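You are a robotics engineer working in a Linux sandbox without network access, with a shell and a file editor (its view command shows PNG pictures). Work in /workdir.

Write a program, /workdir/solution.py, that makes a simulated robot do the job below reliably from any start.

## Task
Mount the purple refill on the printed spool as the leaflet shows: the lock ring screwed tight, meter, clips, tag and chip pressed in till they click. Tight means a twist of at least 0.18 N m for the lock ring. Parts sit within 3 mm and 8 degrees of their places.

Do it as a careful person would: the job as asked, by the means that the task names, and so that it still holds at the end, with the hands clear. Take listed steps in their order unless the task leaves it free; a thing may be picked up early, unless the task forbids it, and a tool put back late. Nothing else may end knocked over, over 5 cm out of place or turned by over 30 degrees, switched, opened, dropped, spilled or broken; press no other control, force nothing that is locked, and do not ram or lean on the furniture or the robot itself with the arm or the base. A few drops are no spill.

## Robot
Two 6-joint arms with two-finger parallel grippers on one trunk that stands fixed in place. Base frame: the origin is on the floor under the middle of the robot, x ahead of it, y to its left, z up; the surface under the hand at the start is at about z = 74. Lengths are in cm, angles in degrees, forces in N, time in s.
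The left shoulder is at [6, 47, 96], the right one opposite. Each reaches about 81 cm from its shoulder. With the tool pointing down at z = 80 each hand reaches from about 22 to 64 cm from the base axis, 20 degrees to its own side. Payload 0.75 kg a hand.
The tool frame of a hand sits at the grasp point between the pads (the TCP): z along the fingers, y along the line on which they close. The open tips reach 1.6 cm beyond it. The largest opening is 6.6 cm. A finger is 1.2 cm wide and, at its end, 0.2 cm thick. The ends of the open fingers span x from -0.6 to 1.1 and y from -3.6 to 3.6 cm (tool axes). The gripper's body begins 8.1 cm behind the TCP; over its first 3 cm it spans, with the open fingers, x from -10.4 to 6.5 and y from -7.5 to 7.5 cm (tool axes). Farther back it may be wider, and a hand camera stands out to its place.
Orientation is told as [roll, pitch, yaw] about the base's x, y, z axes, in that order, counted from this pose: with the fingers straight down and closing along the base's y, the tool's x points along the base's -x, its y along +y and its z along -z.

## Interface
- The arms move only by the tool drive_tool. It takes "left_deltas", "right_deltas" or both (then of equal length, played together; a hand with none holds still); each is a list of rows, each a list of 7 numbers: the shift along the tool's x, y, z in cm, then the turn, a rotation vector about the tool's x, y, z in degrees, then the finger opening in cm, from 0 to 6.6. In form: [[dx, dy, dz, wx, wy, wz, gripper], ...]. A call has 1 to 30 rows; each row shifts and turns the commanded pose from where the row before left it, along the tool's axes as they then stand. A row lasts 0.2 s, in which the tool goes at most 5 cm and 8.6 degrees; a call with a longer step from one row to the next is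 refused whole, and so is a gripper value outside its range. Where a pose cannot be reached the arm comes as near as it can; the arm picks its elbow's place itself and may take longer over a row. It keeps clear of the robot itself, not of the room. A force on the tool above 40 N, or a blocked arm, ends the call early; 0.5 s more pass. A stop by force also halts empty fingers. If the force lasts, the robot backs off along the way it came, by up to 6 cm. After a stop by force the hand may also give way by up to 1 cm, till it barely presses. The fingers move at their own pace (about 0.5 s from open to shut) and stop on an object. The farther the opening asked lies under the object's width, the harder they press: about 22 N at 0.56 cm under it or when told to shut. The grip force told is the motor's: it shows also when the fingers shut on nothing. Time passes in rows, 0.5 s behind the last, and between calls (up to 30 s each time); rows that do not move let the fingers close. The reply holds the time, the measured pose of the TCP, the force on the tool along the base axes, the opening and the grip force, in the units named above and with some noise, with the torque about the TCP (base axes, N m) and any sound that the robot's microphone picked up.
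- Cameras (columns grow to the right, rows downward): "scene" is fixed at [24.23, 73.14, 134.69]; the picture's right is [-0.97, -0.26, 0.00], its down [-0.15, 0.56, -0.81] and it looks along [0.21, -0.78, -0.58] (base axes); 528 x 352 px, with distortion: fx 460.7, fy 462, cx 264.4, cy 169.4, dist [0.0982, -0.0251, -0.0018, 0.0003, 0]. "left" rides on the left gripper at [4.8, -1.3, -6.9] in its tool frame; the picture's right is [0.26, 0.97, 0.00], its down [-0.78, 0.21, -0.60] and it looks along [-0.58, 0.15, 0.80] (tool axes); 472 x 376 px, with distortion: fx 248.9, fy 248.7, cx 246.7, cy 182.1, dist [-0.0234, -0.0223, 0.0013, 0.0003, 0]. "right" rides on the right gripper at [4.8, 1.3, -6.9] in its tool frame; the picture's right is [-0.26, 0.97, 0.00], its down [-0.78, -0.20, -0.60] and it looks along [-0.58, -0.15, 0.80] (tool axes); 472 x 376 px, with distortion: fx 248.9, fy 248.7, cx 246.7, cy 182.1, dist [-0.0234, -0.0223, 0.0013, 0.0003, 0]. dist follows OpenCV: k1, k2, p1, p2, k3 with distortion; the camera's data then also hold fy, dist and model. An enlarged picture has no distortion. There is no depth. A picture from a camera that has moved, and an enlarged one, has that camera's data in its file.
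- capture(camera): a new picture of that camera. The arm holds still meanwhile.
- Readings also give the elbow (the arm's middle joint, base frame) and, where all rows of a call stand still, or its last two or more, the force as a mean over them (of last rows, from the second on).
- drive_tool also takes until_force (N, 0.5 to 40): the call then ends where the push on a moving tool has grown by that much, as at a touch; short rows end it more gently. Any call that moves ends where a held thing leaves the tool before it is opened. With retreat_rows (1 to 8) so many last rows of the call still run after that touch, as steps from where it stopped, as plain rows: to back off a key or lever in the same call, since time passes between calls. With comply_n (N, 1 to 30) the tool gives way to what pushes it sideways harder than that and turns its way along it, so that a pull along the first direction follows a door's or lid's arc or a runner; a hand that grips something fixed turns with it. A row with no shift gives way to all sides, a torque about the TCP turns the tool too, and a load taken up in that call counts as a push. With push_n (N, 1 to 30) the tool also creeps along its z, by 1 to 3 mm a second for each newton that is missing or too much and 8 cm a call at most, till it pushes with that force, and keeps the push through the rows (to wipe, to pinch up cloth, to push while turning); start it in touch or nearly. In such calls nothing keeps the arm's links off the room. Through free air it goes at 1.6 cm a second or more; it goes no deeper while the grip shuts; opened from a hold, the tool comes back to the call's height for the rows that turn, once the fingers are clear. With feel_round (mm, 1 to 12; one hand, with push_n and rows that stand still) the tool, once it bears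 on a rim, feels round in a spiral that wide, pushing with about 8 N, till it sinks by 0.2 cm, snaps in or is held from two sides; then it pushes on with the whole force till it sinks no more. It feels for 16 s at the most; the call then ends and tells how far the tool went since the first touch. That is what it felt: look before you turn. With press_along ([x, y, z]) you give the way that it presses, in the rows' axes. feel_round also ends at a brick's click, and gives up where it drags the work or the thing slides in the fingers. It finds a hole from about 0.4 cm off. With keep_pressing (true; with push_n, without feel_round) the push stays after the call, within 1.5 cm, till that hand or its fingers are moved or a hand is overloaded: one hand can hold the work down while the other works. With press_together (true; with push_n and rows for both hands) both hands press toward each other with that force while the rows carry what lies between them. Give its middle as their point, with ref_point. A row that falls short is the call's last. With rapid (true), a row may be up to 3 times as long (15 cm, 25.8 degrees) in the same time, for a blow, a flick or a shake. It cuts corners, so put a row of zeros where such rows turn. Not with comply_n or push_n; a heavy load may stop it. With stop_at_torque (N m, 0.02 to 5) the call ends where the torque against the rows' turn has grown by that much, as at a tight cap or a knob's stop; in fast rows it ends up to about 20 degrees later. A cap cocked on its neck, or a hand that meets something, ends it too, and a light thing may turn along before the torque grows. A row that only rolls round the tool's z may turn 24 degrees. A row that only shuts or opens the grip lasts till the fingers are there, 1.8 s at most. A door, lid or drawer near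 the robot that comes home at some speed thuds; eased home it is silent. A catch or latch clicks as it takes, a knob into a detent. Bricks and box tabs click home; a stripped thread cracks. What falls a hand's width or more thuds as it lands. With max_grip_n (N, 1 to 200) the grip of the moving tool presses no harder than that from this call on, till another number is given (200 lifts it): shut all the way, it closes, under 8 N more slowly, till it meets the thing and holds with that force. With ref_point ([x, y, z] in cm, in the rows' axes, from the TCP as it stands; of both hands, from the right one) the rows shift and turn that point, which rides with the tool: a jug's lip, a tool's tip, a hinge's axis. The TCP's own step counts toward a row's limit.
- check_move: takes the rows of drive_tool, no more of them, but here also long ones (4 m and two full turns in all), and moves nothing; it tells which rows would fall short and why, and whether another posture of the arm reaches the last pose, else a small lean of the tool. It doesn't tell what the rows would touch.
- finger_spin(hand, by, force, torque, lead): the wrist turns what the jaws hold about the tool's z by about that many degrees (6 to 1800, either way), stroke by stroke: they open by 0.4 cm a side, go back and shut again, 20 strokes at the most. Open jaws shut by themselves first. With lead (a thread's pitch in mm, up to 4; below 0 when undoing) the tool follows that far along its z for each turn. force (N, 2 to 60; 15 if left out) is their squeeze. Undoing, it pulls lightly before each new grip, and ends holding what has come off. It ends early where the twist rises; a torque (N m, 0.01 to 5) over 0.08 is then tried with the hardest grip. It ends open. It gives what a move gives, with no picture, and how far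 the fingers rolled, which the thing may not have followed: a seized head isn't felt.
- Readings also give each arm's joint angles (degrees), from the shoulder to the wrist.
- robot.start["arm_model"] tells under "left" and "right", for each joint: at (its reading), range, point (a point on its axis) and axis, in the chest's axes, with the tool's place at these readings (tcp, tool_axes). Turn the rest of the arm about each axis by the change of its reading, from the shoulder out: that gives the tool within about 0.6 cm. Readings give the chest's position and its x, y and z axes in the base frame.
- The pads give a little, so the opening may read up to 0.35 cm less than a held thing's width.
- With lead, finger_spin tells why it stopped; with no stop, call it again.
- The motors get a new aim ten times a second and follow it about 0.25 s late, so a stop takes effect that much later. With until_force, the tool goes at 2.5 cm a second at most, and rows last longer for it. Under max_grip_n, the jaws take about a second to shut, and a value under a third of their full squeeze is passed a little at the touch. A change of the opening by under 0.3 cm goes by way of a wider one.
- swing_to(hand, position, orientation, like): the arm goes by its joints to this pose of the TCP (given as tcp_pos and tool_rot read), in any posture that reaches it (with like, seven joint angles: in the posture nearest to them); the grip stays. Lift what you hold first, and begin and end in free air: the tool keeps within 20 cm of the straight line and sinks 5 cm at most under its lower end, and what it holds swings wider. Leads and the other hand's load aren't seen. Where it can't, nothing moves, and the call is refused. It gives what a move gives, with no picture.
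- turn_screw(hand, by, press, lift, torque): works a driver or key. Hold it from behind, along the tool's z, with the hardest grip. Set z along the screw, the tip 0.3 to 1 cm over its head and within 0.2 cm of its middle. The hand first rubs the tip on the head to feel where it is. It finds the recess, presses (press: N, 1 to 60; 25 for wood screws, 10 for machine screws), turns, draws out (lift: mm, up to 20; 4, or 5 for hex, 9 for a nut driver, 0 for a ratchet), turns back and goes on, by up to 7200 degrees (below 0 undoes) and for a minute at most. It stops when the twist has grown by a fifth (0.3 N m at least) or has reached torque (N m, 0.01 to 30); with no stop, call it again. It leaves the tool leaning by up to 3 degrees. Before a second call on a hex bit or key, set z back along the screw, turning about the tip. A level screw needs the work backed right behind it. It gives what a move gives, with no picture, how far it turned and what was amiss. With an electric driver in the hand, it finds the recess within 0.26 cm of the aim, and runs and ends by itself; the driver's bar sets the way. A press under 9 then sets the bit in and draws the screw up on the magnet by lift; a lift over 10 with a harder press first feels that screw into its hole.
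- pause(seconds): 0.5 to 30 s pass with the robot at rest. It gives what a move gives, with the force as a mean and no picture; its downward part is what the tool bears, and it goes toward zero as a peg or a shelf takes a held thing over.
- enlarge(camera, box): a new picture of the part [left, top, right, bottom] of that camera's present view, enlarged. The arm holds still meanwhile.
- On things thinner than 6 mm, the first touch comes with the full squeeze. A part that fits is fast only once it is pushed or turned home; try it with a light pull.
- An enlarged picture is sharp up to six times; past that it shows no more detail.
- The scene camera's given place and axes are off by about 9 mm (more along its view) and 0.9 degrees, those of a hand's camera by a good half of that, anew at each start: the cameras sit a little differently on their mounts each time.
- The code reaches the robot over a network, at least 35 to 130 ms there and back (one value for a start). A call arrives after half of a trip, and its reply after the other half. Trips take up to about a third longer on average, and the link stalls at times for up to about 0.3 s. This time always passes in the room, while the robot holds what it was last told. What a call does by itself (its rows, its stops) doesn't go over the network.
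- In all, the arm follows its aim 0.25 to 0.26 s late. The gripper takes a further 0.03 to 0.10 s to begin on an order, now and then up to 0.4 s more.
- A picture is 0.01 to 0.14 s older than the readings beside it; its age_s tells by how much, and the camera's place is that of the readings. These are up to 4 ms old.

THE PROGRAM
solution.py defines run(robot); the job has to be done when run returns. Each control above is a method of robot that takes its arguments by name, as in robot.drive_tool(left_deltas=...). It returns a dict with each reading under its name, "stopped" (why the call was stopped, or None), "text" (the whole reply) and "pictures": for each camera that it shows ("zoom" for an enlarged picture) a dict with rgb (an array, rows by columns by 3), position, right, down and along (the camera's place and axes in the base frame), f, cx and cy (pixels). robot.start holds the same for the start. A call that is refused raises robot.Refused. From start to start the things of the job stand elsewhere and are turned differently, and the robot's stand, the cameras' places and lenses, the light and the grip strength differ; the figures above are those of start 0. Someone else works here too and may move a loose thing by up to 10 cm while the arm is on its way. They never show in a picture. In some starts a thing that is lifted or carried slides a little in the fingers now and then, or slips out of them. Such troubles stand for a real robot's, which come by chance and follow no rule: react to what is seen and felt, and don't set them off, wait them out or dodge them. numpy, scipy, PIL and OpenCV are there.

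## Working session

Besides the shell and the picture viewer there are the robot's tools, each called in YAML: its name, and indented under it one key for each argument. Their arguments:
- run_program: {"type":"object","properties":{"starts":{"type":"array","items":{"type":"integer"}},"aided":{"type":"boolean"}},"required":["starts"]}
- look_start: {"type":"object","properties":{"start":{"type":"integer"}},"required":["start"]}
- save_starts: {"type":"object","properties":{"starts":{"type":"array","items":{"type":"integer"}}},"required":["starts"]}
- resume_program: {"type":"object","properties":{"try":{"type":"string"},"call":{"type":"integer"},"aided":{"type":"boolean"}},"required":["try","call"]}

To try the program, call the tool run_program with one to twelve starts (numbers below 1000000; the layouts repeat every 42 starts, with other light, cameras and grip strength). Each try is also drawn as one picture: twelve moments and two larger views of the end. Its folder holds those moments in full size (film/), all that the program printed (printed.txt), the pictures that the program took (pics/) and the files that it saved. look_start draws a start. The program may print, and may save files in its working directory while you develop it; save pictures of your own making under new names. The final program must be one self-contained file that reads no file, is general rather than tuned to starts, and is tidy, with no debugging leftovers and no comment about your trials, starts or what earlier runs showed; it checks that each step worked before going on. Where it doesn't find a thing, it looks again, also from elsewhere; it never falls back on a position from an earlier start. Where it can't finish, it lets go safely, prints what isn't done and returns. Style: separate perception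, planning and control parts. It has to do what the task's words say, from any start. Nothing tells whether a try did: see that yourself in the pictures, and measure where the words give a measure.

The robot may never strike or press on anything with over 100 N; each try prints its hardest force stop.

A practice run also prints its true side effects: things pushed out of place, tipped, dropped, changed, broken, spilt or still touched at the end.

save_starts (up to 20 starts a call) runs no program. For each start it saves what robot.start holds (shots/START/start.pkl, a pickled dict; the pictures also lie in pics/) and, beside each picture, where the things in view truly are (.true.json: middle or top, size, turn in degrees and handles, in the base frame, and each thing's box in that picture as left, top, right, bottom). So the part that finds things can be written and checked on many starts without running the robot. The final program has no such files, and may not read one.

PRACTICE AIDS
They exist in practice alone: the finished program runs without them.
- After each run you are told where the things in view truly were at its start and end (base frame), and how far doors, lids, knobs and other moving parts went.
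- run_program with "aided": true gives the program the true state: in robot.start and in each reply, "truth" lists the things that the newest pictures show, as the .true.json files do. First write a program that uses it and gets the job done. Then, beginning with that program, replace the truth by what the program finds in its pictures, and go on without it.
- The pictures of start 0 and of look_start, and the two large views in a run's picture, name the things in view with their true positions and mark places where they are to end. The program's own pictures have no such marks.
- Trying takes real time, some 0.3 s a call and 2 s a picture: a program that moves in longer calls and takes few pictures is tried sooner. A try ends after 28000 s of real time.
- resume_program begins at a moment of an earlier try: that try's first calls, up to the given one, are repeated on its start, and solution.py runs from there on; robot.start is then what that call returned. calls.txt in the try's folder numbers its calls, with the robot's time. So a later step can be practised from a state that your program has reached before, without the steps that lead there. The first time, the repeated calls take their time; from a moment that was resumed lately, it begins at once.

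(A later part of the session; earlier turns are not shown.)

run_program:
  starts: [33,34,35,36,37,38]
  aided: false

```text
start 33: the program ran to its end; ended at 832 s after 603 calls; force stops 0; side effects: none; picture: runs/048_start33/film.png
truly, at the start (base frame, cm): spool hub middle [42.6, 22.2, 77.5], turned -131.0 degrees; refill coil middle [48.6, 40.7, 76.1], turned 2.0 degrees; spool flange middle [48.1, -5.5, 74.6], turned 86.0 degrees; desiccant pod middle [27.6, 14.4, 76.8], turned -81.0 degrees; lock ring middle [32.1, -4.0, 74.6], turned -88.0 degrees; humidity meter middle [27.7, 21.4, 74.8], turned -17.0 degrees; filament clip middle [34.0, 9.3, 74.6], turned 156.0 degrees; filament clip middle [42.8, 4.8, 74.6], turned -149.0 degrees; material tag middle [25.4, -2.3, 74.6], turned 122.0 degrees; colour chip middle [21.7, -7.2, 74.6], turned 148.0 degrees; blue pulley middle [37.0, 43.0, 74.8], turned 90.0 degrees; brown mailer right inner wall middle [32.3, 52.9, 74.1], turned to -0.0 degrees (shut 90.0, open 0.0); brown mailer right wall top middle [32.3, 56.2, 74.1], turned to -0.0 degrees (shut 90.0, open 0.0); leaflet middle [68.3, 12.6, 87.3], turned -90.0 degrees; folded blue t-shirt middle [55.0, -34.8, 77.1], turned -89.0 degrees; brown mailer right back ear middle [40.4, 60.8, 74.1], turned to 0.0 degrees (shut 90.0, open 0.0)
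truly, at the end (base frame, cm): spool hub middle [42.2, 23.5, 77.5], turned -87.0 degrees; refill coil middle [42.2, 23.5, 76.5], turned 20.0 degrees; spool flange middle [42.2, 23.5, 79.2], turned -87.0 degrees; desiccant pod middle [42.2, 23.6, 77.2], turned -63.0 degrees; lock ring middle [42.2, 23.5, 80.4], turned -22.0 degrees; humidity meter middle [42.2, 23.5, 81.2], turned -87.0 degrees; filament clip middle [42.5, 17.2, 79.7], turned 92.0 degrees; filament clip middle [41.9, 29.8, 79.7], turned -87.0 degrees; material tag middle [37.6, 23.3, 79.6], turned 93.0 degrees; colour chip middle [46.8, 23.7, 79.6], turned -87.0 degrees; blue pulley middle [37.0, 43.0, 74.8], turned 90.0 degrees; brown mailer right inner wall middle [32.3, 52.9, 74.1], turned to -0.0 degrees (shut 90.0, open 0.0); brown mailer right wall top middle [32.3, 56.2, 74.1], turned to -0.0 degrees (shut 90.0, open 0.0); brown mailer right outer wall middle [32.3, 59.6, 74.1], turned to -0.0 degrees (shut 90.0, open 0.0); brown mailer right front ear middle [24.2, 60.8, 74.1], turned to -0.0 degrees (shut 90.0, open 0.0); folded blue t-shirt middle [55.0, -34.8, 77.1], turned -89.0 degrees
truly, parts that move: brown mailer right inner wall turns from 90 (shut) to 0 (open) degrees: -0 at the start, -0 to -0 on the way, -0 at the end; brown mailer right wall top turns from 90 (shut) to 0 (open) degrees: -0 at the start, -0 to -0 on the way, -0 at the end; brown mailer right back ear turns from 90 (shut) to 0 (open) degrees: 0 at the start, 0 to 0 on the way, 0 at the end; brown mailer right lid wing turns from 90 (shut) to 0 (open) degrees: 0 at the start, 0 to 0 on the way, 0 at the end; brown mailer right outer wall turns from 90 (shut) to 0 (open) degrees: -0 at the start, -0 to -0 on the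 way, -0 at the end; brown mailer right front ear turns from 90 (shut) to 0 (open) degrees: -0 at the start, -0 to -0 on the way, -0 at the end
Done: the calibration.
Done: the hub.
Done: the coil.
Trouble with the flange: the flange is not where it was.
Done: the flange.
Done: the lock ring.
Done: screwing the lock ring tight.
Done: the pod.
Done: the meter.
Done: the clip.
Done: the clip.
Done: the tag.
Done: the chip.
The refill is mounted.

start 34: the program ran to its end; ended at 805 s after 615 calls; force stops 0; side effects: none; picture: runs/048_start34/film.png
truly, at the start (base frame, cm): spool hub middle [52.5, 7.8, 77.5], turned 163.0 degrees; refill coil middle [59.2, 25.0, 76.1], turned 78.0 degrees; spool flange middle [52.3, -12.8, 74.6], turned -67.0 degrees; desiccant pod middle [36.4, 30.2, 76.8], turned 118.0 degrees; lock ring middle [33.3, -0.8, 74.6], turned -100.0 degrees; humidity meter middle [31.1, 6.6, 74.8], turned -92.0 degrees; filament clip middle [39.0, -9.8, 74.6], turned 52.0 degrees; filament clip middle [45.2, 30.2, 74.6], turned 158.0 degrees; material tag middle [28.2, 12.9, 74.6], turned 88.0 degrees; colour chip middle [35.2, 13.5, 74.6], turned -26.0 degrees; blue pulley middle [47.0, 38.0, 74.8], turned 90.0 degrees
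truly, at the end (base frame, cm): spool hub middle [44.1, 19.9, 77.5], turned 134.0 degrees; refill coil middle [44.1, 19.8, 76.5], turned 123.0 degrees; spool flange middle [44.1, 19.9, 79.2], turned 134.0 degrees; desiccant pod middle [44.1, 20.0, 77.2], turned 103.0 degrees; lock ring middle [44.1, 19.9, 80.4], turned -97.0 degrees; humidity meter middle [44.1, 19.9, 81.2], turned -46.0 degrees; filament clip middle [48.6, 15.4, 79.7], turned 133.0 degrees; filament clip middle [39.7, 24.4, 79.7], turned 134.0 degrees; material tag middle [47.4, 23.1, 79.6], turned 134.0 degrees; colour chip middle [40.9, 16.7, 79.6], turned 44.0 degrees; brown mailer right inner wall middle [42.3, 47.9, 74.1], turned to -0.0 degrees (shut 90.0, open 0.0); blue pulley middle [47.0, 38.0, 74.8], turned 90.0 degrees; brown mailer right front ear middle [34.2, 55.8, 74.1], turned to -0.0 degrees (shut 90.0, open 0.0); brown mailer right wall top middle [42.3, 51.2, 74.1], turned to -0.0 degrees (shut 90.0, open 0.0); brown mailer right outer wall middle [42.3, 54.6, 74.1], turned to -0.0 degrees (shut 90.0, open 0.0); brown mailer right back ear middle [50.4, 55.8, 74.1], turned to 0.0 degrees (shut 90.0, open 0.0)
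truly, parts that move: brown mailer right inner wall turns from 90 (shut) to 0 (open) degrees: -0 at the start, -0 to -0 on the way, -0 at the end; brown mailer right wall top turns from 90 (shut) to 0 (open) degrees: -0 at the start, -0 to -0 on the way, -0 at the end; brown mailer right outer wall turns from 90 (shut) to 0 (open) degrees: -0 at the start, -0 to -0 on the way, -0 at the end; brown mailer right back ear turns from 90 (shut) to 0 (open) degrees: 0 at the start, 0 to 0 on the way, 0 at the end; brown mailer right front ear turns from 90 (shut) to 0 (open) degrees: -0 at the start, -0 to -0 on the way, -0 at the end
Done: the calibration.
Done: the hub.
Done: the coil.
Done: the flange.
Done: the lock ring.
Done: screwing the lock ring tight.
Done: the pod.
Done: the meter.
Done: the clip.
Done: the clip.
Done: the tag.
Done: the chip.
The refill is mounted.

start 35: the program ran to its end; ended at 891 s after 672 calls; force stops 0; side effects: none; picture: runs/048_start35/film.png
truly, at the start (base frame, cm): spool hub middle [50.7, 7.5, 77.5], turned -72.0 degrees; refill coil middle [55.0, 26.3, 76.1], turned 5.0 degrees; spool flange middle [56.6, -12.1, 74.6], turned -89.0 degrees; desiccant pod middle [34.3, 23.1, 76.8], turned -71.0 degrees; lock ring middle [34.2, 4.7, 74.6], turned -88.0 degrees; humidity meter middle [33.3, 35.5, 74.8], turned 47.0 degrees; filament clip middle [39.3, -0.7, 74.6], turned 111.0 degrees; filament clip middle [46.7, -13.8, 74.6], turned -101.0 degrees; material tag middle [40.7, 18.8, 74.6], turned 0.0 degrees; colour chip middle [40.1, -5.5, 74.6], turned -146.0 degrees; blue pulley middle [47.0, 38.0, 74.8], turned 90.0 degrees; brown mailer right inner wall middle [42.3, 47.9, 74.1], turned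 to -0.0 degrees (shut 90.0, open 0.0); brown mailer right wall top middle [42.3, 51.2, 74.1], turned to -0.0 degrees (shut 90.0, open 0.0); brown mailer right outer wall middle [42.3, 54.6, 74.1], turned to -0.0 degrees (shut 90.0, open 0.0); brown mailer right front ear middle [34.2, 55.8, 74.1], turned to -0.0 degrees (shut 90.0, open 0.0)
truly, at the end (base frame, cm): spool hub middle [42.8, 17.1, 77.5], turned 45.0 degrees; refill coil middle [42.9, 17.1, 76.5], turned 111.0 degrees; spool flange middle [42.8, 17.1, 79.2], turned 44.0 degrees; desiccant pod middle [42.8, 16.9, 77.2], turned -26.0 degrees; lock ring middle [42.8, 17.1, 80.4], turned 11.0 degrees; humidity meter middle [42.8, 17.1, 81.2], turned 44.0 degrees; filament clip middle [47.3, 21.5, 79.7], turned -137.0 degrees; filament clip middle [38.3, 12.7, 79.7], turned -136.0 degrees; material tag middle [46.0, 13.8, 79.7], turned 44.0 degrees; colour chip middle [39.6, 20.4, 79.6], turned -135.0 degrees; brown mailer right inner wall middle [42.3, 47.9, 74.1], turned to -0.0 degrees (shut 90.0, open 0.0); blue pulley middle [47.0, 38.0, 74.8], turned 90.0 degrees; brown mailer right front ear middle [34.2, 55.8, 74.1], turned to -0.0 degrees (shut 90.0, open 0.0); brown mailer right wall top middle [42.3, 51.2, 74.1], turned to -0.0 degrees (shut 90.0, open 0.0); brown mailer right outer wall middle [42.3, 54.6, 74.1], turned to -0.0 degrees (shut 90.0, open 0.0); brown mailer right back ear middle [50.3, 55.8, 74.1], turned to 0.0 degrees (shut 90.0, open 0.0)
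truly, parts that move: brown mailer right inner wall turns from 90 (shut) to 0 (open) degrees: -0 at the start, -0 to -0 on the way, -0 at the end; brown mailer right wall top turns from 90 (shut) to 0 (open) degrees: -0 at the start, -0 to -0 on the way, -0 at the end; brown mailer right outer wall turns from 90 (shut) to 0 (open) degrees: -0 at the start, -0 to -0 on the way, -0 at the end; brown mailer right front ear turns from 90 (shut) to 0 (open) degrees: -0 at the start, -0 to -0 on the way, -0 at the end; brown mailer right back ear turns from 90 (shut) to 0 (open) degrees: 0 at the start, 0 to 0 on the way, 0 at the end
Done: the calibration.
Done: the hub.
Done: the coil.
Done: the flange.
Done: the lock ring.
Done: screwing the lock ring tight.
Done: the pod.
Done: the meter.
Done: the clip.
Done: the clip.
Done: the tag.
Done: the chip.
The refill is mounted.

start 36: the program ran to its end; ended at 814 s after 595 calls; force stops 0; side effects: none; picture: runs/048_start36/film.png
truly, at the start (base frame, cm): spool hub middle [59.3, 21.7, 77.5], turned -1.0 degrees; refill coil middle [48.3, 37.8, 76.1], turned -87.0 degrees; spool flange middle [55.8, 3.7, 74.6], turned -5.0 degrees; desiccant pod middle [32.5, 31.0, 76.8], turned 120.0 degrees; lock ring middle [34.3, 14.4, 74.6], turned -87.0 degrees; humidity meter middle [38.4, 52.6, 74.8], turned 151.0 degrees; filament clip middle [46.6, 27.2, 74.6], turned 75.0 degrees; filament clip middle [39.0, 28.5, 74.6], turned -134.0 degrees; material tag middle [35.2, 3.4, 74.6], turned 21.0 degrees; colour chip middle [43.1, 15.0, 74.6], turned -8.0 degrees; blue pulley middle [47.0, 53.0, 74.8], turned 90.0 degrees; brown mailer right inner wall middle [42.3, 62.9, 74.1], turned to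 -0.0 degrees (shut 90.0, open 0.0); folded blue t-shirt middle [65.0, -24.8, 77.1], turned -89.0 degrees; folded blue t-shirt middle [65.8, -24.3, 75.0], turned -91.0 degrees; brown mailer right wall top middle [42.3, 66.2, 74.1], turned to -0.0 degrees (shut 90.0, open 0.0)
truly, at the end (base frame, cm): spool hub middle [53.0, 26.0, 77.5], turned 169.0 degrees; refill coil middle [53.0, 26.0, 76.5], turned 37.0 degrees; spool flange middle [53.0, 26.0, 79.2], turned 169.0 degrees; desiccant pod middle [53.0, 26.0, 77.2], turned 107.0 degrees; lock ring middle [53.0, 26.0, 80.4], turned 55.0 degrees; humidity meter middle [53.0, 26.0, 81.2], turned 168.0 degrees; filament clip middle [59.2, 24.7, 79.7], turned -12.0 degrees; filament clip middle [46.9, 27.2, 79.7], turned 169.0 degrees; material tag middle [53.9, 30.5, 79.6], turned -12.0 degrees; colour chip middle [52.1, 21.5, 79.6], turned -12.0 degrees; blue pulley middle [47.0, 53.0, 74.8], turned 90.0 degrees; brown mailer right inner wall middle [42.3, 62.9, 74.1], turned to -0.0 degrees (shut 90.0, open 0.0); brown mailer right wall top middle [42.3, 66.2, 74.1], turned to -0.0 degrees (shut 90.0, open 0.0); brown mailer right front ear middle [34.2, 70.8, 74.1], turned to -0.0 degrees (shut 90.0, open 0.0); brown mailer right outer wall middle [42.3, 69.6, 74.1], turned to -0.0 degrees (shut 90.0, open 0.0)
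truly, parts that move: brown mailer right inner wall turns from 90 (shut) to 0 (open) degrees: -0 at the start, -0 to -0 on the way, -0 at the end; brown mailer right wall top turns from 90 (shut) to 0 (open) degrees: -0 at the start, -0 to -0 on the way, -0 at the end; brown mailer right back ear turns from 90 (shut) to 0 (open) degrees: 0 at the start, 0 to 0 on the way, 0 at the end; brown mailer right outer wall turns from 90 (shut) to 0 (open) degrees: -0 at the start, -0 to -0 on the way, -0 at the end; brown mailer right front ear turns from 90 (shut) to 0 (open) degrees: -0 at the start, -0 to -0 on the way, -0 at the end
Done: the calibration.
Done: the hub.
Done: the coil.
Done: the flange.
Done: the lock ring.
Done: screwing the lock ring tight.
Done: the pod.
Done: the meter.
Done: the clip.
Done: the clip.
Done: the tag.
Done: the chip.
The refill is mounted.

start 37: the program ran to its end; ended at 1193 s after 849 calls; force stops 0; side effects: none; picture: runs/048_start37/film.png
truly, at the start (base frame, cm): spool hub middle [52.3, 4.1, 77.5], turned -44.0 degrees; refill coil middle [51.7, 23.3, 76.1], turned 165.0 degrees; spool flange middle [54.4, -15.7, 74.6], turned -163.0 degrees; desiccant pod middle [37.5, 31.5, 76.8], turned 25.0 degrees; lock ring middle [32.7, -4.3, 74.6], turned -79.0 degrees; humidity meter middle [36.7, 20.4, 74.8], turned -137.0 degrees; filament clip middle [41.9, -10.7, 74.6], turned 45.0 degrees; filament clip middle [43.2, 33.1, 74.6], turned 63.0 degrees; material tag middle [37.3, -11.2, 74.6], turned -118.0 degrees; colour chip middle [30.5, 7.2, 74.6], turned -146.0 degrees; blue pulley middle [47.0, 38.0, 74.8], turned 90.0 degrees; folded blue t-shirt middle [65.0, -39.8, 77.1], turned -89.0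 degrees; folded blue t-shirt middle [65.8, -39.3, 75.0], turned -91.0 degrees
truly, at the end (base frame, cm): spool hub middle [40.3, 12.9, 77.5], turned 63.0 degrees; refill coil middle [40.3, 12.8, 76.5], turned -101.0 degrees; spool flange middle [40.3, 12.9, 79.2], turned 63.0 degrees; desiccant pod middle [40.2, 12.8, 77.2], turned -1.0 degrees; lock ring middle [40.3, 12.9, 80.4], turned 6.0 degrees; humidity meter middle [40.3, 12.9, 81.2], turned -117.0 degrees; filament clip middle [37.5, 7.2, 79.7], turned 64.0 degrees; filament clip middle [43.2, 18.5, 79.7], turned 63.0 degrees; material tag middle [44.4, 10.8, 79.6], turned -116.0 degrees; colour chip middle [36.2, 14.9, 79.6], turned -117.0 degrees; brown mailer right inner wall middle [42.3, 47.9, 74.1], turned to -0.0 degrees (shut 90.0, open 0.0); blue pulley middle [47.0, 38.0, 74.8], turned 90.0 degrees; brown mailer right front ear middle [34.2, 55.8, 74.1], turned to -0.0 degrees (shut 90.0, open 0.0); brown mailer right wall top middle [42.3, 51.2, 74.1], turned to -0.0 degrees (shut 90.0, open 0.0); brown mailer right outer wall middle [42.3, 54.6, 74.1], turned to -0.0 degrees (shut 90.0, open 0.0); brown mailer right back ear middle [50.4, 55.8, 74.1], turned to 0.0 degrees (shut 90.0, open 0.0)
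truly, parts that move: brown mailer right inner wall turns from 90 (shut) to 0 (open) degrees: -0 at the start, -0 to -0 on the way, -0 at the end; brown mailer right wall top turns from 90 (shut) to 0 (open) degrees: -0 at the start, -0 to -0 on the way, -0 at the end; brown mailer right outer wall turns from 90 (shut) to 0 (open) degrees: -0 at the start, -0 to -0 on the way, -0 at the end; brown mailer right front ear turns from 90 (shut) to 0 (open) degrees: -0 at the start, -0 to -0 on the way, -0 at the end; brown mailer right back ear turns from 90 (shut) to 0 (open) degrees: 0 at the start, 0 to 0 on the way, 0 at the end
Done: the calibration.
Done: the hub.
Done: the coil.
Trouble with the flange: the flange is not on its seat.
Done: the flange.
Done: the lock ring.
Done: screwing the lock ring tight.
Done: the pod.
Done: the meter.
Done: the clip.
Done: the clip.
Done: the tag.
Done: the chip.
The refill is mounted.

start 38: the program ran to its end; ended at 924 s after 663 calls; force stops 0; side effects: none; picture: runs/048_start38/film.png
truly, at the start (base frame, cm): spool hub middle [61.3, 12.5, 77.5], turned -84.0 degrees; refill coil middle [59.9, 30.3, 76.1], turned -14.0 degrees; spool flange middle [58.0, -5.6, 74.6], turned 80.0 degrees; desiccant pod middle [45.6, -8.4, 76.8], turned -33.0 degrees; lock ring middle [43.8, 3.2, 74.6], turned -95.0 degrees; humidity meter middle [41.8, 37.7, 74.8], turned -43.0 degrees; filament clip middle [35.3, -10.4, 74.6], turned -153.0 degrees; filament clip middle [49.2, 19.3, 74.6], turned -34.0 degrees; material tag middle [40.5, 21.3, 74.6], turned 144.0 degrees; colour chip middle [40.2, 13.2, 74.6], turned 20.0 degrees; blue pulley middle [52.0, 43.0, 74.8], turned 90.0 degrees
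truly, at the end (base frame, cm): spool hub middle [42.3, 28.6, 77.5], turned 37.0 degrees; refill coil middle [42.3, 28.5, 76.5], turned 113.0 degrees; spool flange middle [42.3, 28.6, 79.2], turned 37.0 degrees; desiccant pod middle [42.3, 28.6, 77.2], turned 32.0 degrees; lock ring middle [42.3, 28.6, 80.4], turned -32.0 degrees; humidity meter middle [42.3, 28.6, 81.2], turned 37.0 degrees; filament clip middle [37.2, 24.8, 79.7], turned -144.0 degrees; filament clip middle [47.4, 32.3, 79.7], turned 36.0 degrees; material tag middle [45.1, 24.9, 79.6], turned -144.0 degrees; colour chip middle [39.6, 32.2, 79.6], turned 37.0 degrees; blue pulley middle [52.0, 43.0, 74.8], turned 90.0 degrees; brown mailer right inner wall middle [47.3, 52.9, 74.1], turned to -0.0 degrees (shut 90.0, open 0.0); brown mailer right front ear middle [39.2, 60.8, 74.1], turned to -0.0 degrees (shut 90.0, open 0.0); brown mailer right wall top middle [47.3, 56.2, 74.1], turned to -0.0 degrees (shut 90.0, open 0.0); brown mailer right outer wall middle [47.3, 59.6, 74.1], turned to -0.0 degrees (shut 90.0, open 0.0); brown mailer front wall middle [39.1, 71.5, 74.1], turned to 0.0 degrees (shut 90.0, open 0.0)
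truly, parts that move: brown mailer right inner wall turns from 90 (shut) to 0 (open) degrees: -0 at the start, -0 to -0 on the way, -0 at the end; brown mailer right wall top turns from 90 (shut) to 0 (open) degrees: -0 at the start, -0 to -0 on the way, -0 at the end; brown mailer right outer wall turns from 90 (shut) to 0 (open) degrees: -0 at the start, -0 to -0 on the way, -0 at the end; brown mailer right back ear turns from 90 (shut) to 0 (open) degrees: 0 at the start, 0 to 0 on the way, 0 at the end; brown mailer right front ear turns from 90 (shut) to 0 (open) degrees: -0 at the start, -0 to -0 on the way, -0 at the end; brown mailer front wall turns from 90 (shut) to 0 (open) degrees: 0 at the start, 0 to 0 on the way, 0 at the end; brown mailer right lid wing turns from 90 (shut) to 0 (open) degrees: 0 at the start, 0 to 0 on the way, 0 at the end
Done: the calibration.
Done: the hub.
Done: the coil.
Done: the flange.
Done: the lock ring.
Done: screwing the lock ring tight.
Done: the pod.
Done: the meter.
Done: the clip.
Done: the clip.
Done: the tag.
Done: the chip.
The refill is mounted.
```

```bash
cd /workdir && cmp solution.py dev/final_v1.py && echo same; wc -l solution.py; ls runs | tail -20; cat runs/048_start37/printed.txt | tail -60; ls runs/048_start37 runs/048_start37/pics | head -150
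```

```text
same
2001 solution.py
042_start67
042_start68
042_start85
043_start54
044_start54
045_start86
045_start87
046_start27
046_start28
046_start29
046_start30
046_start31
046_start32
047_start0
048_start33
048_start34
048_start35
048_start36
048_start37
048_start38
Done: the calibration.
Done: the hub.
Done: the coil.
Trouble with the flange: the flange is not on its seat.
Done: the flange.
Done: the lock ring.
Done: screwing the lock ring tight.
Done: the pod.
Done: the meter.
Done: the clip.
Done: the clip.
Done: the tag.
Done: the chip.
The refill is mounted.
runs/048_start37:
calls.txt
film
film.png
pics
printed.txt
solution.py

runs/048_start37/pics:
000_left.json
000_left.png
000_right.json
000_right.png
000_scene.json
000_scene.png
003_zoom.json
003_zoom.png
004_zoom.json
004_zoom.png
007_zoom.json
007_zoom.png
009_zoom.json
009_zoom.png
011_zoom.json
011_zoom.png
015_zoom.json
015_zoom.png
016_zoom.json
016_zoom.png
020_zoom.json
020_zoom.png
021_zoom.json
021_zoom.png
023_zoom.json
023_zoom.png
025_zoom.json
025_zoom.png
026_zoom.json
026_zoom.png
029_zoom.json
029_zoom.png
030_zoom.json
030_zoom.png
034_zoom.json
034_zoom.png
035_zoom.json
035_zoom.png
036_zoom.json
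036_zoom.png
039_zoom.json
039_zoom.png
040_zoom.json
040_zoom.png
043_zoom.json
043_zoom.png
044_zoom.json
044_zoom.png
048_zoom.json
048_zoom.png
049_zoom.json
049_zoom.png
051_zoom.json
051_zoom.png
052_zoom.json
052_zoom.png
056_zoom.json
056_zoom.png
057_zoom.json
057_zoom.png
058_zoom.json
058_zoom.png
061_zoom.json
061_zoom.png
062_zoom.json
062_zoom.png
066_zoom.json
066_zoom.png
068_zoom.json
068_zoom.png
072_zoom.json
072_zoom.png
073_zoom.json
073_zoom.png
076_zoom.json
076_zoom.png
081_zoom.json
081_zoom.png
082_zoom.json
082_zoom.png
083_zoom.json
083_zoom.png
084_zoom.json
084_zoom.png
085_zoom.json
085_zoom.png
086_zoom.json
086_zoom.png
087_zoom.json
087_zoom.png
088_zoom.json
088_zoom.png
091_zoom.json
091_zoom.png
092_zoom.json
092_zoom.png
093_zoom.json
093_zoom.png
094_zoom.json
094_zoom.png
096_zoom.json
096_zoom.png
099_zoom.json
099_zoom.png
100_zoom.json
100_zoom.png
105_zoom.json
105_zoom.png
106_zoom.json
106_zoom.png
107_zoom.json
107_zoom.png
108_zoom.json
108_zoom.png
110_zoom.json
110_zoom.png
117_zoom.json
117_zoom.png
121_zoom.json
121_zoom.png
126_zoom.json
126_zoom.png
128_zoom.json
128_zoom.png
133_zoom.json
133_zoom.png
140_zoom.json
140_zoom.png
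145_zoom.json
145_zoom.png
149_zoom.json
149_zoom.png
154_zoom.json
154_zoom.png
156_zoom.json
156_zoom.png
162_zoom.json
162_zoom.png
165_zoom.json
165_zoom.png
167_zoom.json
```

```bash
cd /workdir && sed -n 1,220p runs/048_start37/calls.txt | cut -c1-170; grep -n "not on its seat" solution.py
```

```text
1 1.8 s drive_tool
2 3.1 s drive_tool
3 3.2 s enlarge
4 3.5 s enlarge
5 5.7 s drive_tool
6 5.8 s enlarge
7 8.0 s drive_tool
8 8.1 s enlarge
9 9.9 s drive_tool
10 10.1 s enlarge
11 11.4 s drive_tool
12 13.7 s drive_tool
13 13.8 s enlarge
14 14.0 s enlarge
15 16.7 s drive_tool
16 18.6 s drive_tool
17 18.7 s enlarge
18 18.9 s enlarge
19 21.6 s drive_tool
20 21.7 s enlarge
21 22.0 s enlarge
22 22.3 s enlarge
23 23.9 s drive_tool
24 26.5 s drive_tool
25 26.6 s enlarge
26 27.0 s enlarge
27 32.1 s drive_tool
28 32.2 s enlarge
29 32.7 s enlarge
30 33.0 s enlarge
31 34.8 s drive_tool
32 36.3 s drive_tool
33 36.5 s enlarge
34 36.7 s enlarge
35 39.9 s drive_tool
36 40.1 s enlarge
37 40.4 s enlarge
38 44.9 s drive_tool
39 46.8 s drive_tool
40 46.9 s enlarge
41 47.7 s enlarge
42 50.8 s drive_tool
43 50.9 s enlarge
44 51.7 s enlarge
45 54.6 s drive_tool
46 57.0 s drive_tool
47 57.1 s enlarge
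48 58.0 s enlarge
49 58.3 s enlarge
50 64.3 s drive_tool
51 64.4 s enlarge
52 65.3 s enlarge
53 67.8 s drive_tool
54 69.4 s drive_tool
55 69.5 s enlarge
56 72.8 s drive_tool
57 72.9 s enlarge
58 75.2 s drive_tool
59 77.1 s drive_tool
60 77.2 s enlarge
61 77.5 s enlarge
62 82.6 s drive_tool
63 82.7 s enlarge
64 87.1 s drive_tool
65 88.3 s drive_tool
66 90.8 s drive_tool
67 90.9 s enlarge
68 91.1 s enlarge
69 91.6 s enlarge
70 91.8 s enlarge
71 92.1 s enlarge
72 92.4 s enlarge
73 92.7 s enlarge
74 93.1 s enlarge
75 94.9 s drive_tool
76 95.0 s enlarge
77 95.3 s enlarge
78 95.6 s enlarge
79 95.9 s enlarge
80 98.4 s drive_tool
81 98.5 s enlarge
82 100.5 s drive_tool
83 100.6 s enlarge
84 100.9 s enlarge
85 102.4 s drive_tool
86 103.7 s drive_tool
87 105.9 s drive_tool
88 106.0 s enlarge
89 106.3 s enlarge
90 107.1 s enlarge
91 107.5 s enlarge
92 109.4 s drive_tool
93 109.5 s enlarge
94 112.3 s drive_tool
95 112.4 s check_move
96 112.5 s check_move
97 115.6 s drive_tool
98 116.6 s drive_tool
99 116.7 s enlarge
100 118.3 s drive_tool
101 119.4 s drive_tool
102 119.5 s enlarge
103 121.2 s drive_tool
104 125.1 s drive_tool
105 126.7 s drive_tool
106 126.8 s enlarge
107 128.0 s drive_tool
108 128.2 s enlarge
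109 129.3 s drive_tool
110 130.9 s drive_tool
111 132.1 s drive_tool
112 132.2 s enlarge
113 133.6 s drive_tool
114 137.5 s drive_tool
115 141.4 s drive_tool
116 142.4 s drive_tool
117 144.1 s drive_tool
118 144.2 s enlarge
119 145.3 s check_move
120 145.4 s check_move
121 146.9 s drive_tool
122 148.7 s drive_tool
123 148.8 s enlarge
124 150.4 s drive_tool
125 151.4 s drive_tool
126 151.5 s enlarge
127 153.0 s drive_tool
128 156.9 s drive_tool
129 158.4 s drive_tool
130 158.5 s enlarge
131 160.0 s drive_tool
132 160.1 s enlarge
133 161.4 s drive_tool
134 162.8 s drive_tool
135 164.3 s drive_tool
136 165.5 s drive_tool
137 166.5 s drive_tool
138 166.7 s enlarge
139 168.4 s drive_tool
140 168.5 s enlarge
141 172.6 s drive_tool
142 172.7 s enlarge
143 172.9 s enlarge
144 176.8 s drive_tool
145 180.7 s drive_tool
146 184.5 s drive_tool
147 188.4 s drive_tool
148 190.0 s drive_tool
149 191.7 s drive_tool
150 193.1 s drive_tool
151 194.7 s drive_tool
152 195.8 s drive_tool
153 197.2 s drive_tool
154 199.1 s drive_tool
155 199.2 s enlarge
156 199.4 s enlarge
157 202.5 s drive_tool
158 202.6 s check_move
159 202.7 s check_move
160 205.5 s drive_tool
161 206.6 s drive_tool
162 206.7 s enlarge
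163 209.1 s drive_tool
164 210.1 s drive_tool
165 210.2 s enlarge
166 211.5 s drive_tool
167 215.4 s drive_tool
168 216.9 s drive_tool
169 217.0 s enlarge
170 218.3 s drive_tool
171 218.4 s enlarge
172 219.5 s drive_tool
173 221.8 s drive_tool
174 223.2 s drive_tool
175 226.1 s drive_tool
176 227.1 s drive_tool
177 227.2 s enlarge
178 227.9 s enlarge
179 232.4 s drive_tool
180 232.5 s enlarge
181 233.1 s enlarge
182 237.7 s drive_tool
183 240.3 s drive_tool
184 241.4 s drive_tool
185 241.5 s enlarge
186 241.9 s enlarge
187 242.2 s enlarge
188 245.3 s drive_tool
189 246.6 s drive_tool
190 249.0 s drive_tool
191 249.2 s enlarge
192 249.4 s enlarge
193 249.6 s enlarge
194 250.0 s enlarge
195 250.3 s enlarge
196 252.1 s drive_tool
197 252.2 s enlarge
198 252.6 s enlarge
199 252.9 s enlarge
200 255.3 s drive_tool
201 255.4 s enlarge
202 257.3 s drive_tool
203 257.4 s enlarge
204 259.0 s drive_tool
205 260.4 s drive_tool
206 262.7 s drive_tool
207 262.8 s enlarge
208 263.1 s enlarge
209 265.1 s drive_tool
210 265.2 s enlarge
211 267.9 s drive_tool
212 270.2 s drive_tool
213 270.3 s enlarge
214 272.3 s drive_tool
215 272.5 s enlarge
216 274.7 s drive_tool
217 274.8 s enlarge
218 276.7 s drive_tool
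219 276.8 s enlarge
220 279.2 s drive_tool
1498:            raise Trouble(f"the {thing.part.name} is not on its seat")
1983:            raise Trouble(f"the {thing.part.name} is not on its seat")
```

run_program:
  starts: [39,40,41]

```text
start 39: the program ran to its end; ended at 753 s after 549 calls; force stops 0; side effects: none; picture: runs/049_start39/film.png
truly, at the start (base frame, cm): spool hub middle [48.6, 17.0, 77.5], turned -103.0 degrees; refill coil middle [50.6, 36.1, 76.1], turned 86.0 degrees; spool flange middle [53.0, -1.3, 74.6], turned 176.0 degrees; desiccant pod middle [28.8, 30.4, 76.8], turned -170.0 degrees; lock ring middle [27.3, 20.4, 74.6], turned -99.0 degrees; humidity meter middle [39.0, 32.8, 74.8], turned -109.0 degrees; filament clip middle [27.5, -7.9, 74.6], turned -95.0 degrees; filament clip middle [39.2, -7.5, 74.6], turned -133.0 degrees; material tag middle [36.6, 15.6, 74.6], turned 62.0 degrees; colour chip middle [35.0, 11.6, 74.6], turned 154.0 degrees; blue pulley middle [42.0, 48.0, 74.8], turned 90.0 degrees; brown mailer right inner wall middle [37.3, 57.9, 74.1], turned to -0.0 degrees (shut 90.0, open 0.0); brown mailer right wall top middle [37.3, 61.2, 74.1], turned to -0.0 degrees (shut 90.0, open 0.0)
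truly, at the end (base frame, cm): spool hub middle [48.8, 18.5, 77.5], turned 112.0 degrees; refill coil middle [48.7, 18.4, 76.5], turned -41.0 degrees; spool flange middle [48.8, 18.5, 79.2], turned 112.0 degrees; desiccant pod middle [48.9, 18.4, 77.2], turned -163.0 degrees; lock ring middle [48.8, 18.5, 80.4], turned 90.0 degrees; humidity meter middle [48.8, 18.5, 81.2], turned -69.0 degrees; filament clip middle [51.1, 12.6, 79.7], turned -68.0 degrees; filament clip middle [46.4, 24.3, 79.7], turned -69.0 degrees; material tag middle [53.1, 20.2, 79.6], turned 112.0 degrees; colour chip middle [44.5, 16.8, 79.6], turned -158.0 degrees; blue pulley middle [42.0, 48.0, 74.8], turned 90.0 degrees; brown mailer right inner wall middle [37.3, 57.9, 74.1], turned to -0.0 degrees (shut 90.0, open 0.0); brown mailer right wall top middle [37.3, 61.2, 74.1], turned to -0.0 degrees (shut 90.0, open 0.0); brown mailer right front ear middle [29.2, 65.8, 74.1], turned to -0.0 degrees (shut 90.0, open 0.0); brown mailer right outer wall middle [37.3, 64.6, 74.1], turned to -0.0 degrees (shut 90.0, open 0.0); folded blue t-shirt middle [60.0, -29.8, 77.1], turned -89.0 degrees
truly, parts that move: brown mailer right inner wall turns from 90 (shut) to 0 (open) degrees: -0 at the start, -0 to -0 on the way, -0 at the end; brown mailer right wall top turns from 90 (shut) to 0 (open) degrees: -0 at the start, -0 to -0 on the way, -0 at the end; brown mailer right outer wall turns from 90 (shut) to 0 (open) degrees: -0 at the start, -0 to -0 on the way, -0 at the end; brown mailer right back ear turns from 90 (shut) to 0 (open) degrees: 0 at the start, 0 to 0 on the way, 0 at the end; brown mailer right front ear turns from 90 (shut) to 0 (open) degrees: -0 at the start, -0 to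 -0 on the way, -0 at the end; brown mailer right lid wing turns from 90 (shut) to 0 (open) degrees: 0 at the start, 0 to 0 on the way, 0 at the end
Done: the calibration.
Done: the hub.
Done: the coil.
Done: the flange.
Done: the lock ring.
Done: screwing the lock ring tight.
Done: the pod.
Done: the meter.
Done: the clip.
Done: the clip.
Done: the tag.
Done: the chip.
The refill is mounted.

start 40: the program ran to its end; ended at 861 s after 608 calls; force stops 0; side effects: none; picture: runs/049_start40/film.png
truly, at the start (base frame, cm): spool hub middle [49.1, 11.0, 77.5], turned -90.0 degrees; refill coil middle [58.4, 40.7, 76.1], turned 80.0 degrees; spool flange middle [53.2, -6.7, 74.6], turned 108.0 degrees; desiccant pod middle [33.9, 30.4, 76.8], turned 163.0 degrees; lock ring middle [35.9, 0.2, 74.6], turned -93.0 degrees; humidity meter middle [34.0, 39.2, 74.8], turned -85.0 degrees; filament clip middle [58.2, 22.6, 74.6], turned 95.0 degrees; filament clip middle [53.0, 24.4, 74.6], turned -110.0 degrees; material tag middle [36.0, 17.1, 74.6], turned 109.0 degrees; colour chip middle [28.7, 3.2, 74.6], turned 142.0 degrees; blue pulley middle [47.0, 43.0, 74.8], turned 90.0 degrees; brown mailer right inner wall middle [42.3, 52.9, 74.1], turned to -0.0 degrees (shut 90.0, open 0.0); brown mailer right wall top middle [42.3, 56.2, 74.1], turned to -0.0 degrees (shut 90.0, open 0.0)
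truly, at the end (base frame, cm): spool hub middle [42.1, 27.1, 77.5], turned 145.0 degrees; refill coil middle [42.2, 27.2, 76.5], turned -91.0 degrees; spool flange middle [42.1, 27.1, 79.2], turned 145.0 degrees; desiccant pod middle [42.1, 27.1, 77.2], turned 158.0 degrees; lock ring middle [42.1, 27.1, 80.4], turned 137.0 degrees; humidity meter middle [42.1, 27.1, 81.2], turned -32.0 degrees; filament clip middle [47.3, 23.5, 79.7], turned 144.0 degrees; filament clip middle [36.9, 30.7, 79.7], turned -35.0 degrees; material tag middle [44.7, 30.9, 79.6], turned 145.0 degrees; colour chip middle [39.5, 23.4, 79.6], turned -125.0 degrees; blue pulley middle [47.0, 43.0, 74.8], turned 90.0 degrees; brown mailer right inner wall middle [42.3, 52.9, 74.1], turned to -0.0 degrees (shut 90.0, open 0.0); brown mailer right wall top middle [42.3, 56.2, 74.1], turned to -0.0 degrees (shut 90.0, open 0.0); brown mailer right front ear middle [34.2, 60.8, 74.1], turned to -0.0 degrees (shut 90.0, open 0.0); brown mailer right outer wall middle [42.3, 59.6, 74.1], turned to -0.0 degrees (shut 90.0, open 0.0); brown mailer right back ear middle [50.4, 60.8, 74.1], turned to 0.0 degrees (shut 90.0, open 0.0)
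truly, parts that move: brown mailer right inner wall turns from 90 (shut) to 0 (open) degrees: -0 at the start, -0 to -0 on the way, -0 at the end; brown mailer right wall top turns from 90 (shut) to 0 (open) degrees: -0 at the start, -0 to -0 on the way, -0 at the end; brown mailer right outer wall turns from 90 (shut) to 0 (open) degrees: -0 at the start, -0 to -0 on the way, -0 at the end; brown mailer right back ear turns from 90 (shut) to 0 (open) degrees: 0 at the start, 0 to 0 on the way, 0 at the end; brown mailer right front ear turns from 90 (shut) to 0 (open) degrees: -0 at the start, -0 to -0 on the way, -0 at the end; brown mailer right lid wing turns from 90 (shut) to 0 (open) degrees: 0 at the start, 0 to 0 on the way, 0 at the end
Done: the calibration.
Done: the hub.
Done: the coil.
Done: the flange.
Done: the lock ring.
Done: screwing the lock ring tight.
Done: the pod.
Done: the meter.
Done: the clip.
Done: the clip.
Done: the tag.
Done: the chip.
The refill is mounted.

start 41: the program ran to its end; ended at 977 s after 744 calls; force stops 1, the hardest at 47 N; side effects: none; picture: runs/049_start41/film.png
truly, at the start (base frame, cm): spool hub middle [47.5, 22.1, 77.5], turned 89.0 degrees; refill coil middle [49.9, 36.9, 76.1], turned 93.0 degrees; spool flange middle [57.4, -3.2, 74.6], turned 85.0 degrees; desiccant pod middle [54.9, 9.8, 76.8], turned -102.0 degrees; lock ring middle [39.0, 2.3, 74.6], turned -121.0 degrees; humidity meter middle [64.1, 23.5, 74.8], turned 168.0 degrees; filament clip middle [37.8, 32.7, 74.6], turned 161.0 degrees; filament clip middle [35.7, 36.9, 74.6], turned -138.0 degrees; material tag middle [37.1, -8.7, 74.6], turned -148.0 degrees; colour chip middle [34.5, 14.2, 74.6], turned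 160.0 degrees; blue pulley middle [47.0, 48.0, 74.8], turned 90.0 degrees; brown mailer right inner wall middle [42.3, 57.9, 74.1], turned to -0.0 degrees (shut 90.0, open 0.0); brown mailer right wall top middle [42.3, 61.2, 74.1], turned to -0.0 degrees (shut 90.0, open 0.0); leaflet middle [80.2, 15.2, 87.3], turned -96.0 degrees; brown mailer right outer wall middle [42.3, 64.6, 74.1], turned to -0.0 degrees (shut 90.0, open 0.0); folded blue t-shirt middle [65.0, -29.8, 77.1], turned -89.0 degrees
truly, at the end (base frame, cm): spool hub middle [37.7, 26.3, 77.5], turned 148.0 degrees; refill coil middle [37.7, 26.3, 76.5], turned 121.0 degrees; spool flange middle [37.7, 26.3, 79.2], turned 148.0 degrees; desiccant pod middle [37.6, 26.4, 77.2], turned -119.0 degrees; lock ring middle [37.7, 26.3, 80.4], turned -55.0 degrees; humidity meter middle [37.7, 26.3, 81.2], turned 148.0 degrees; filament clip middle [43.1, 22.9, 79.7], turned 148.0 degrees; filament clip middle [32.4, 29.6, 79.7], turned -32.0 degrees; material tag middle [40.2, 30.2, 79.6], turned -32.0 degrees; colour chip middle [35.3, 22.4, 79.6], turned 58.0 degrees; blue pulley middle [47.0, 48.0, 74.8], turned 90.0 degrees; brown mailer right inner wall middle [42.3, 57.9, 74.1], turned to -0.0 degrees (shut 90.0, open 0.0); brown mailer right wall top middle [42.3, 61.2, 74.1], turned to -0.0 degrees (shut 90.0, open 0.0); brown mailer right front ear middle [34.2, 65.8, 74.1], turned to -0.0 degrees (shut 90.0, open 0.0); brown mailer right outer wall middle [42.3, 64.6, 74.1], turned to -0.0 degrees (shut 90.0, open 0.0); folded blue t-shirt middle [65.0, -29.8, 77.1], turned -89.0 degrees
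truly, parts that move: brown mailer right inner wall turns from 90 (shut) to 0 (open) degrees: -0 at the start, -0 to -0 on the way, -0 at the end; brown mailer right wall top turns from 90 (shut) to 0 (open) degrees: -0 at the start, -0 to -0 on the way, -0 at the end; brown mailer right outer wall turns from 90 (shut) to 0 (open) degrees: -0 at the start, -0 to -0 on the way, -0 at the end; brown mailer right back ear turns from 90 (shut) to 0 (open) degrees: 0 at the start, 0 to 0 on the way, 0 at the end; brown mailer right front ear turns from 90 (shut) to 0 (open) degrees: -0 at the start, -0 to -0 on the way, -0 at the end; brown mailer right lid wing turns from 90 (shut) to 0 (open) degrees: 0 at the start, 0 to 0 on the way, 0 at the end
Done: the calibration.
Trouble with the hub: the clip is not where it was.
Done: the hub.
Done: the coil.
Done: the flange.
Done: the lock ring.
Done: screwing the lock ring tight.
Done: the pod.
Done: the meter.
Trouble with the clip: stopped in row 3 (left hand): the force on the tool passed its limit at 47 N (the readings are from after the stop); the commanded pose is now the measured one.
Trouble with the clip: the flange is not where it was.
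Done: the clip.
Done: the clip.
Done: the tag.
Done: the chip.
The refill is mounted.
```

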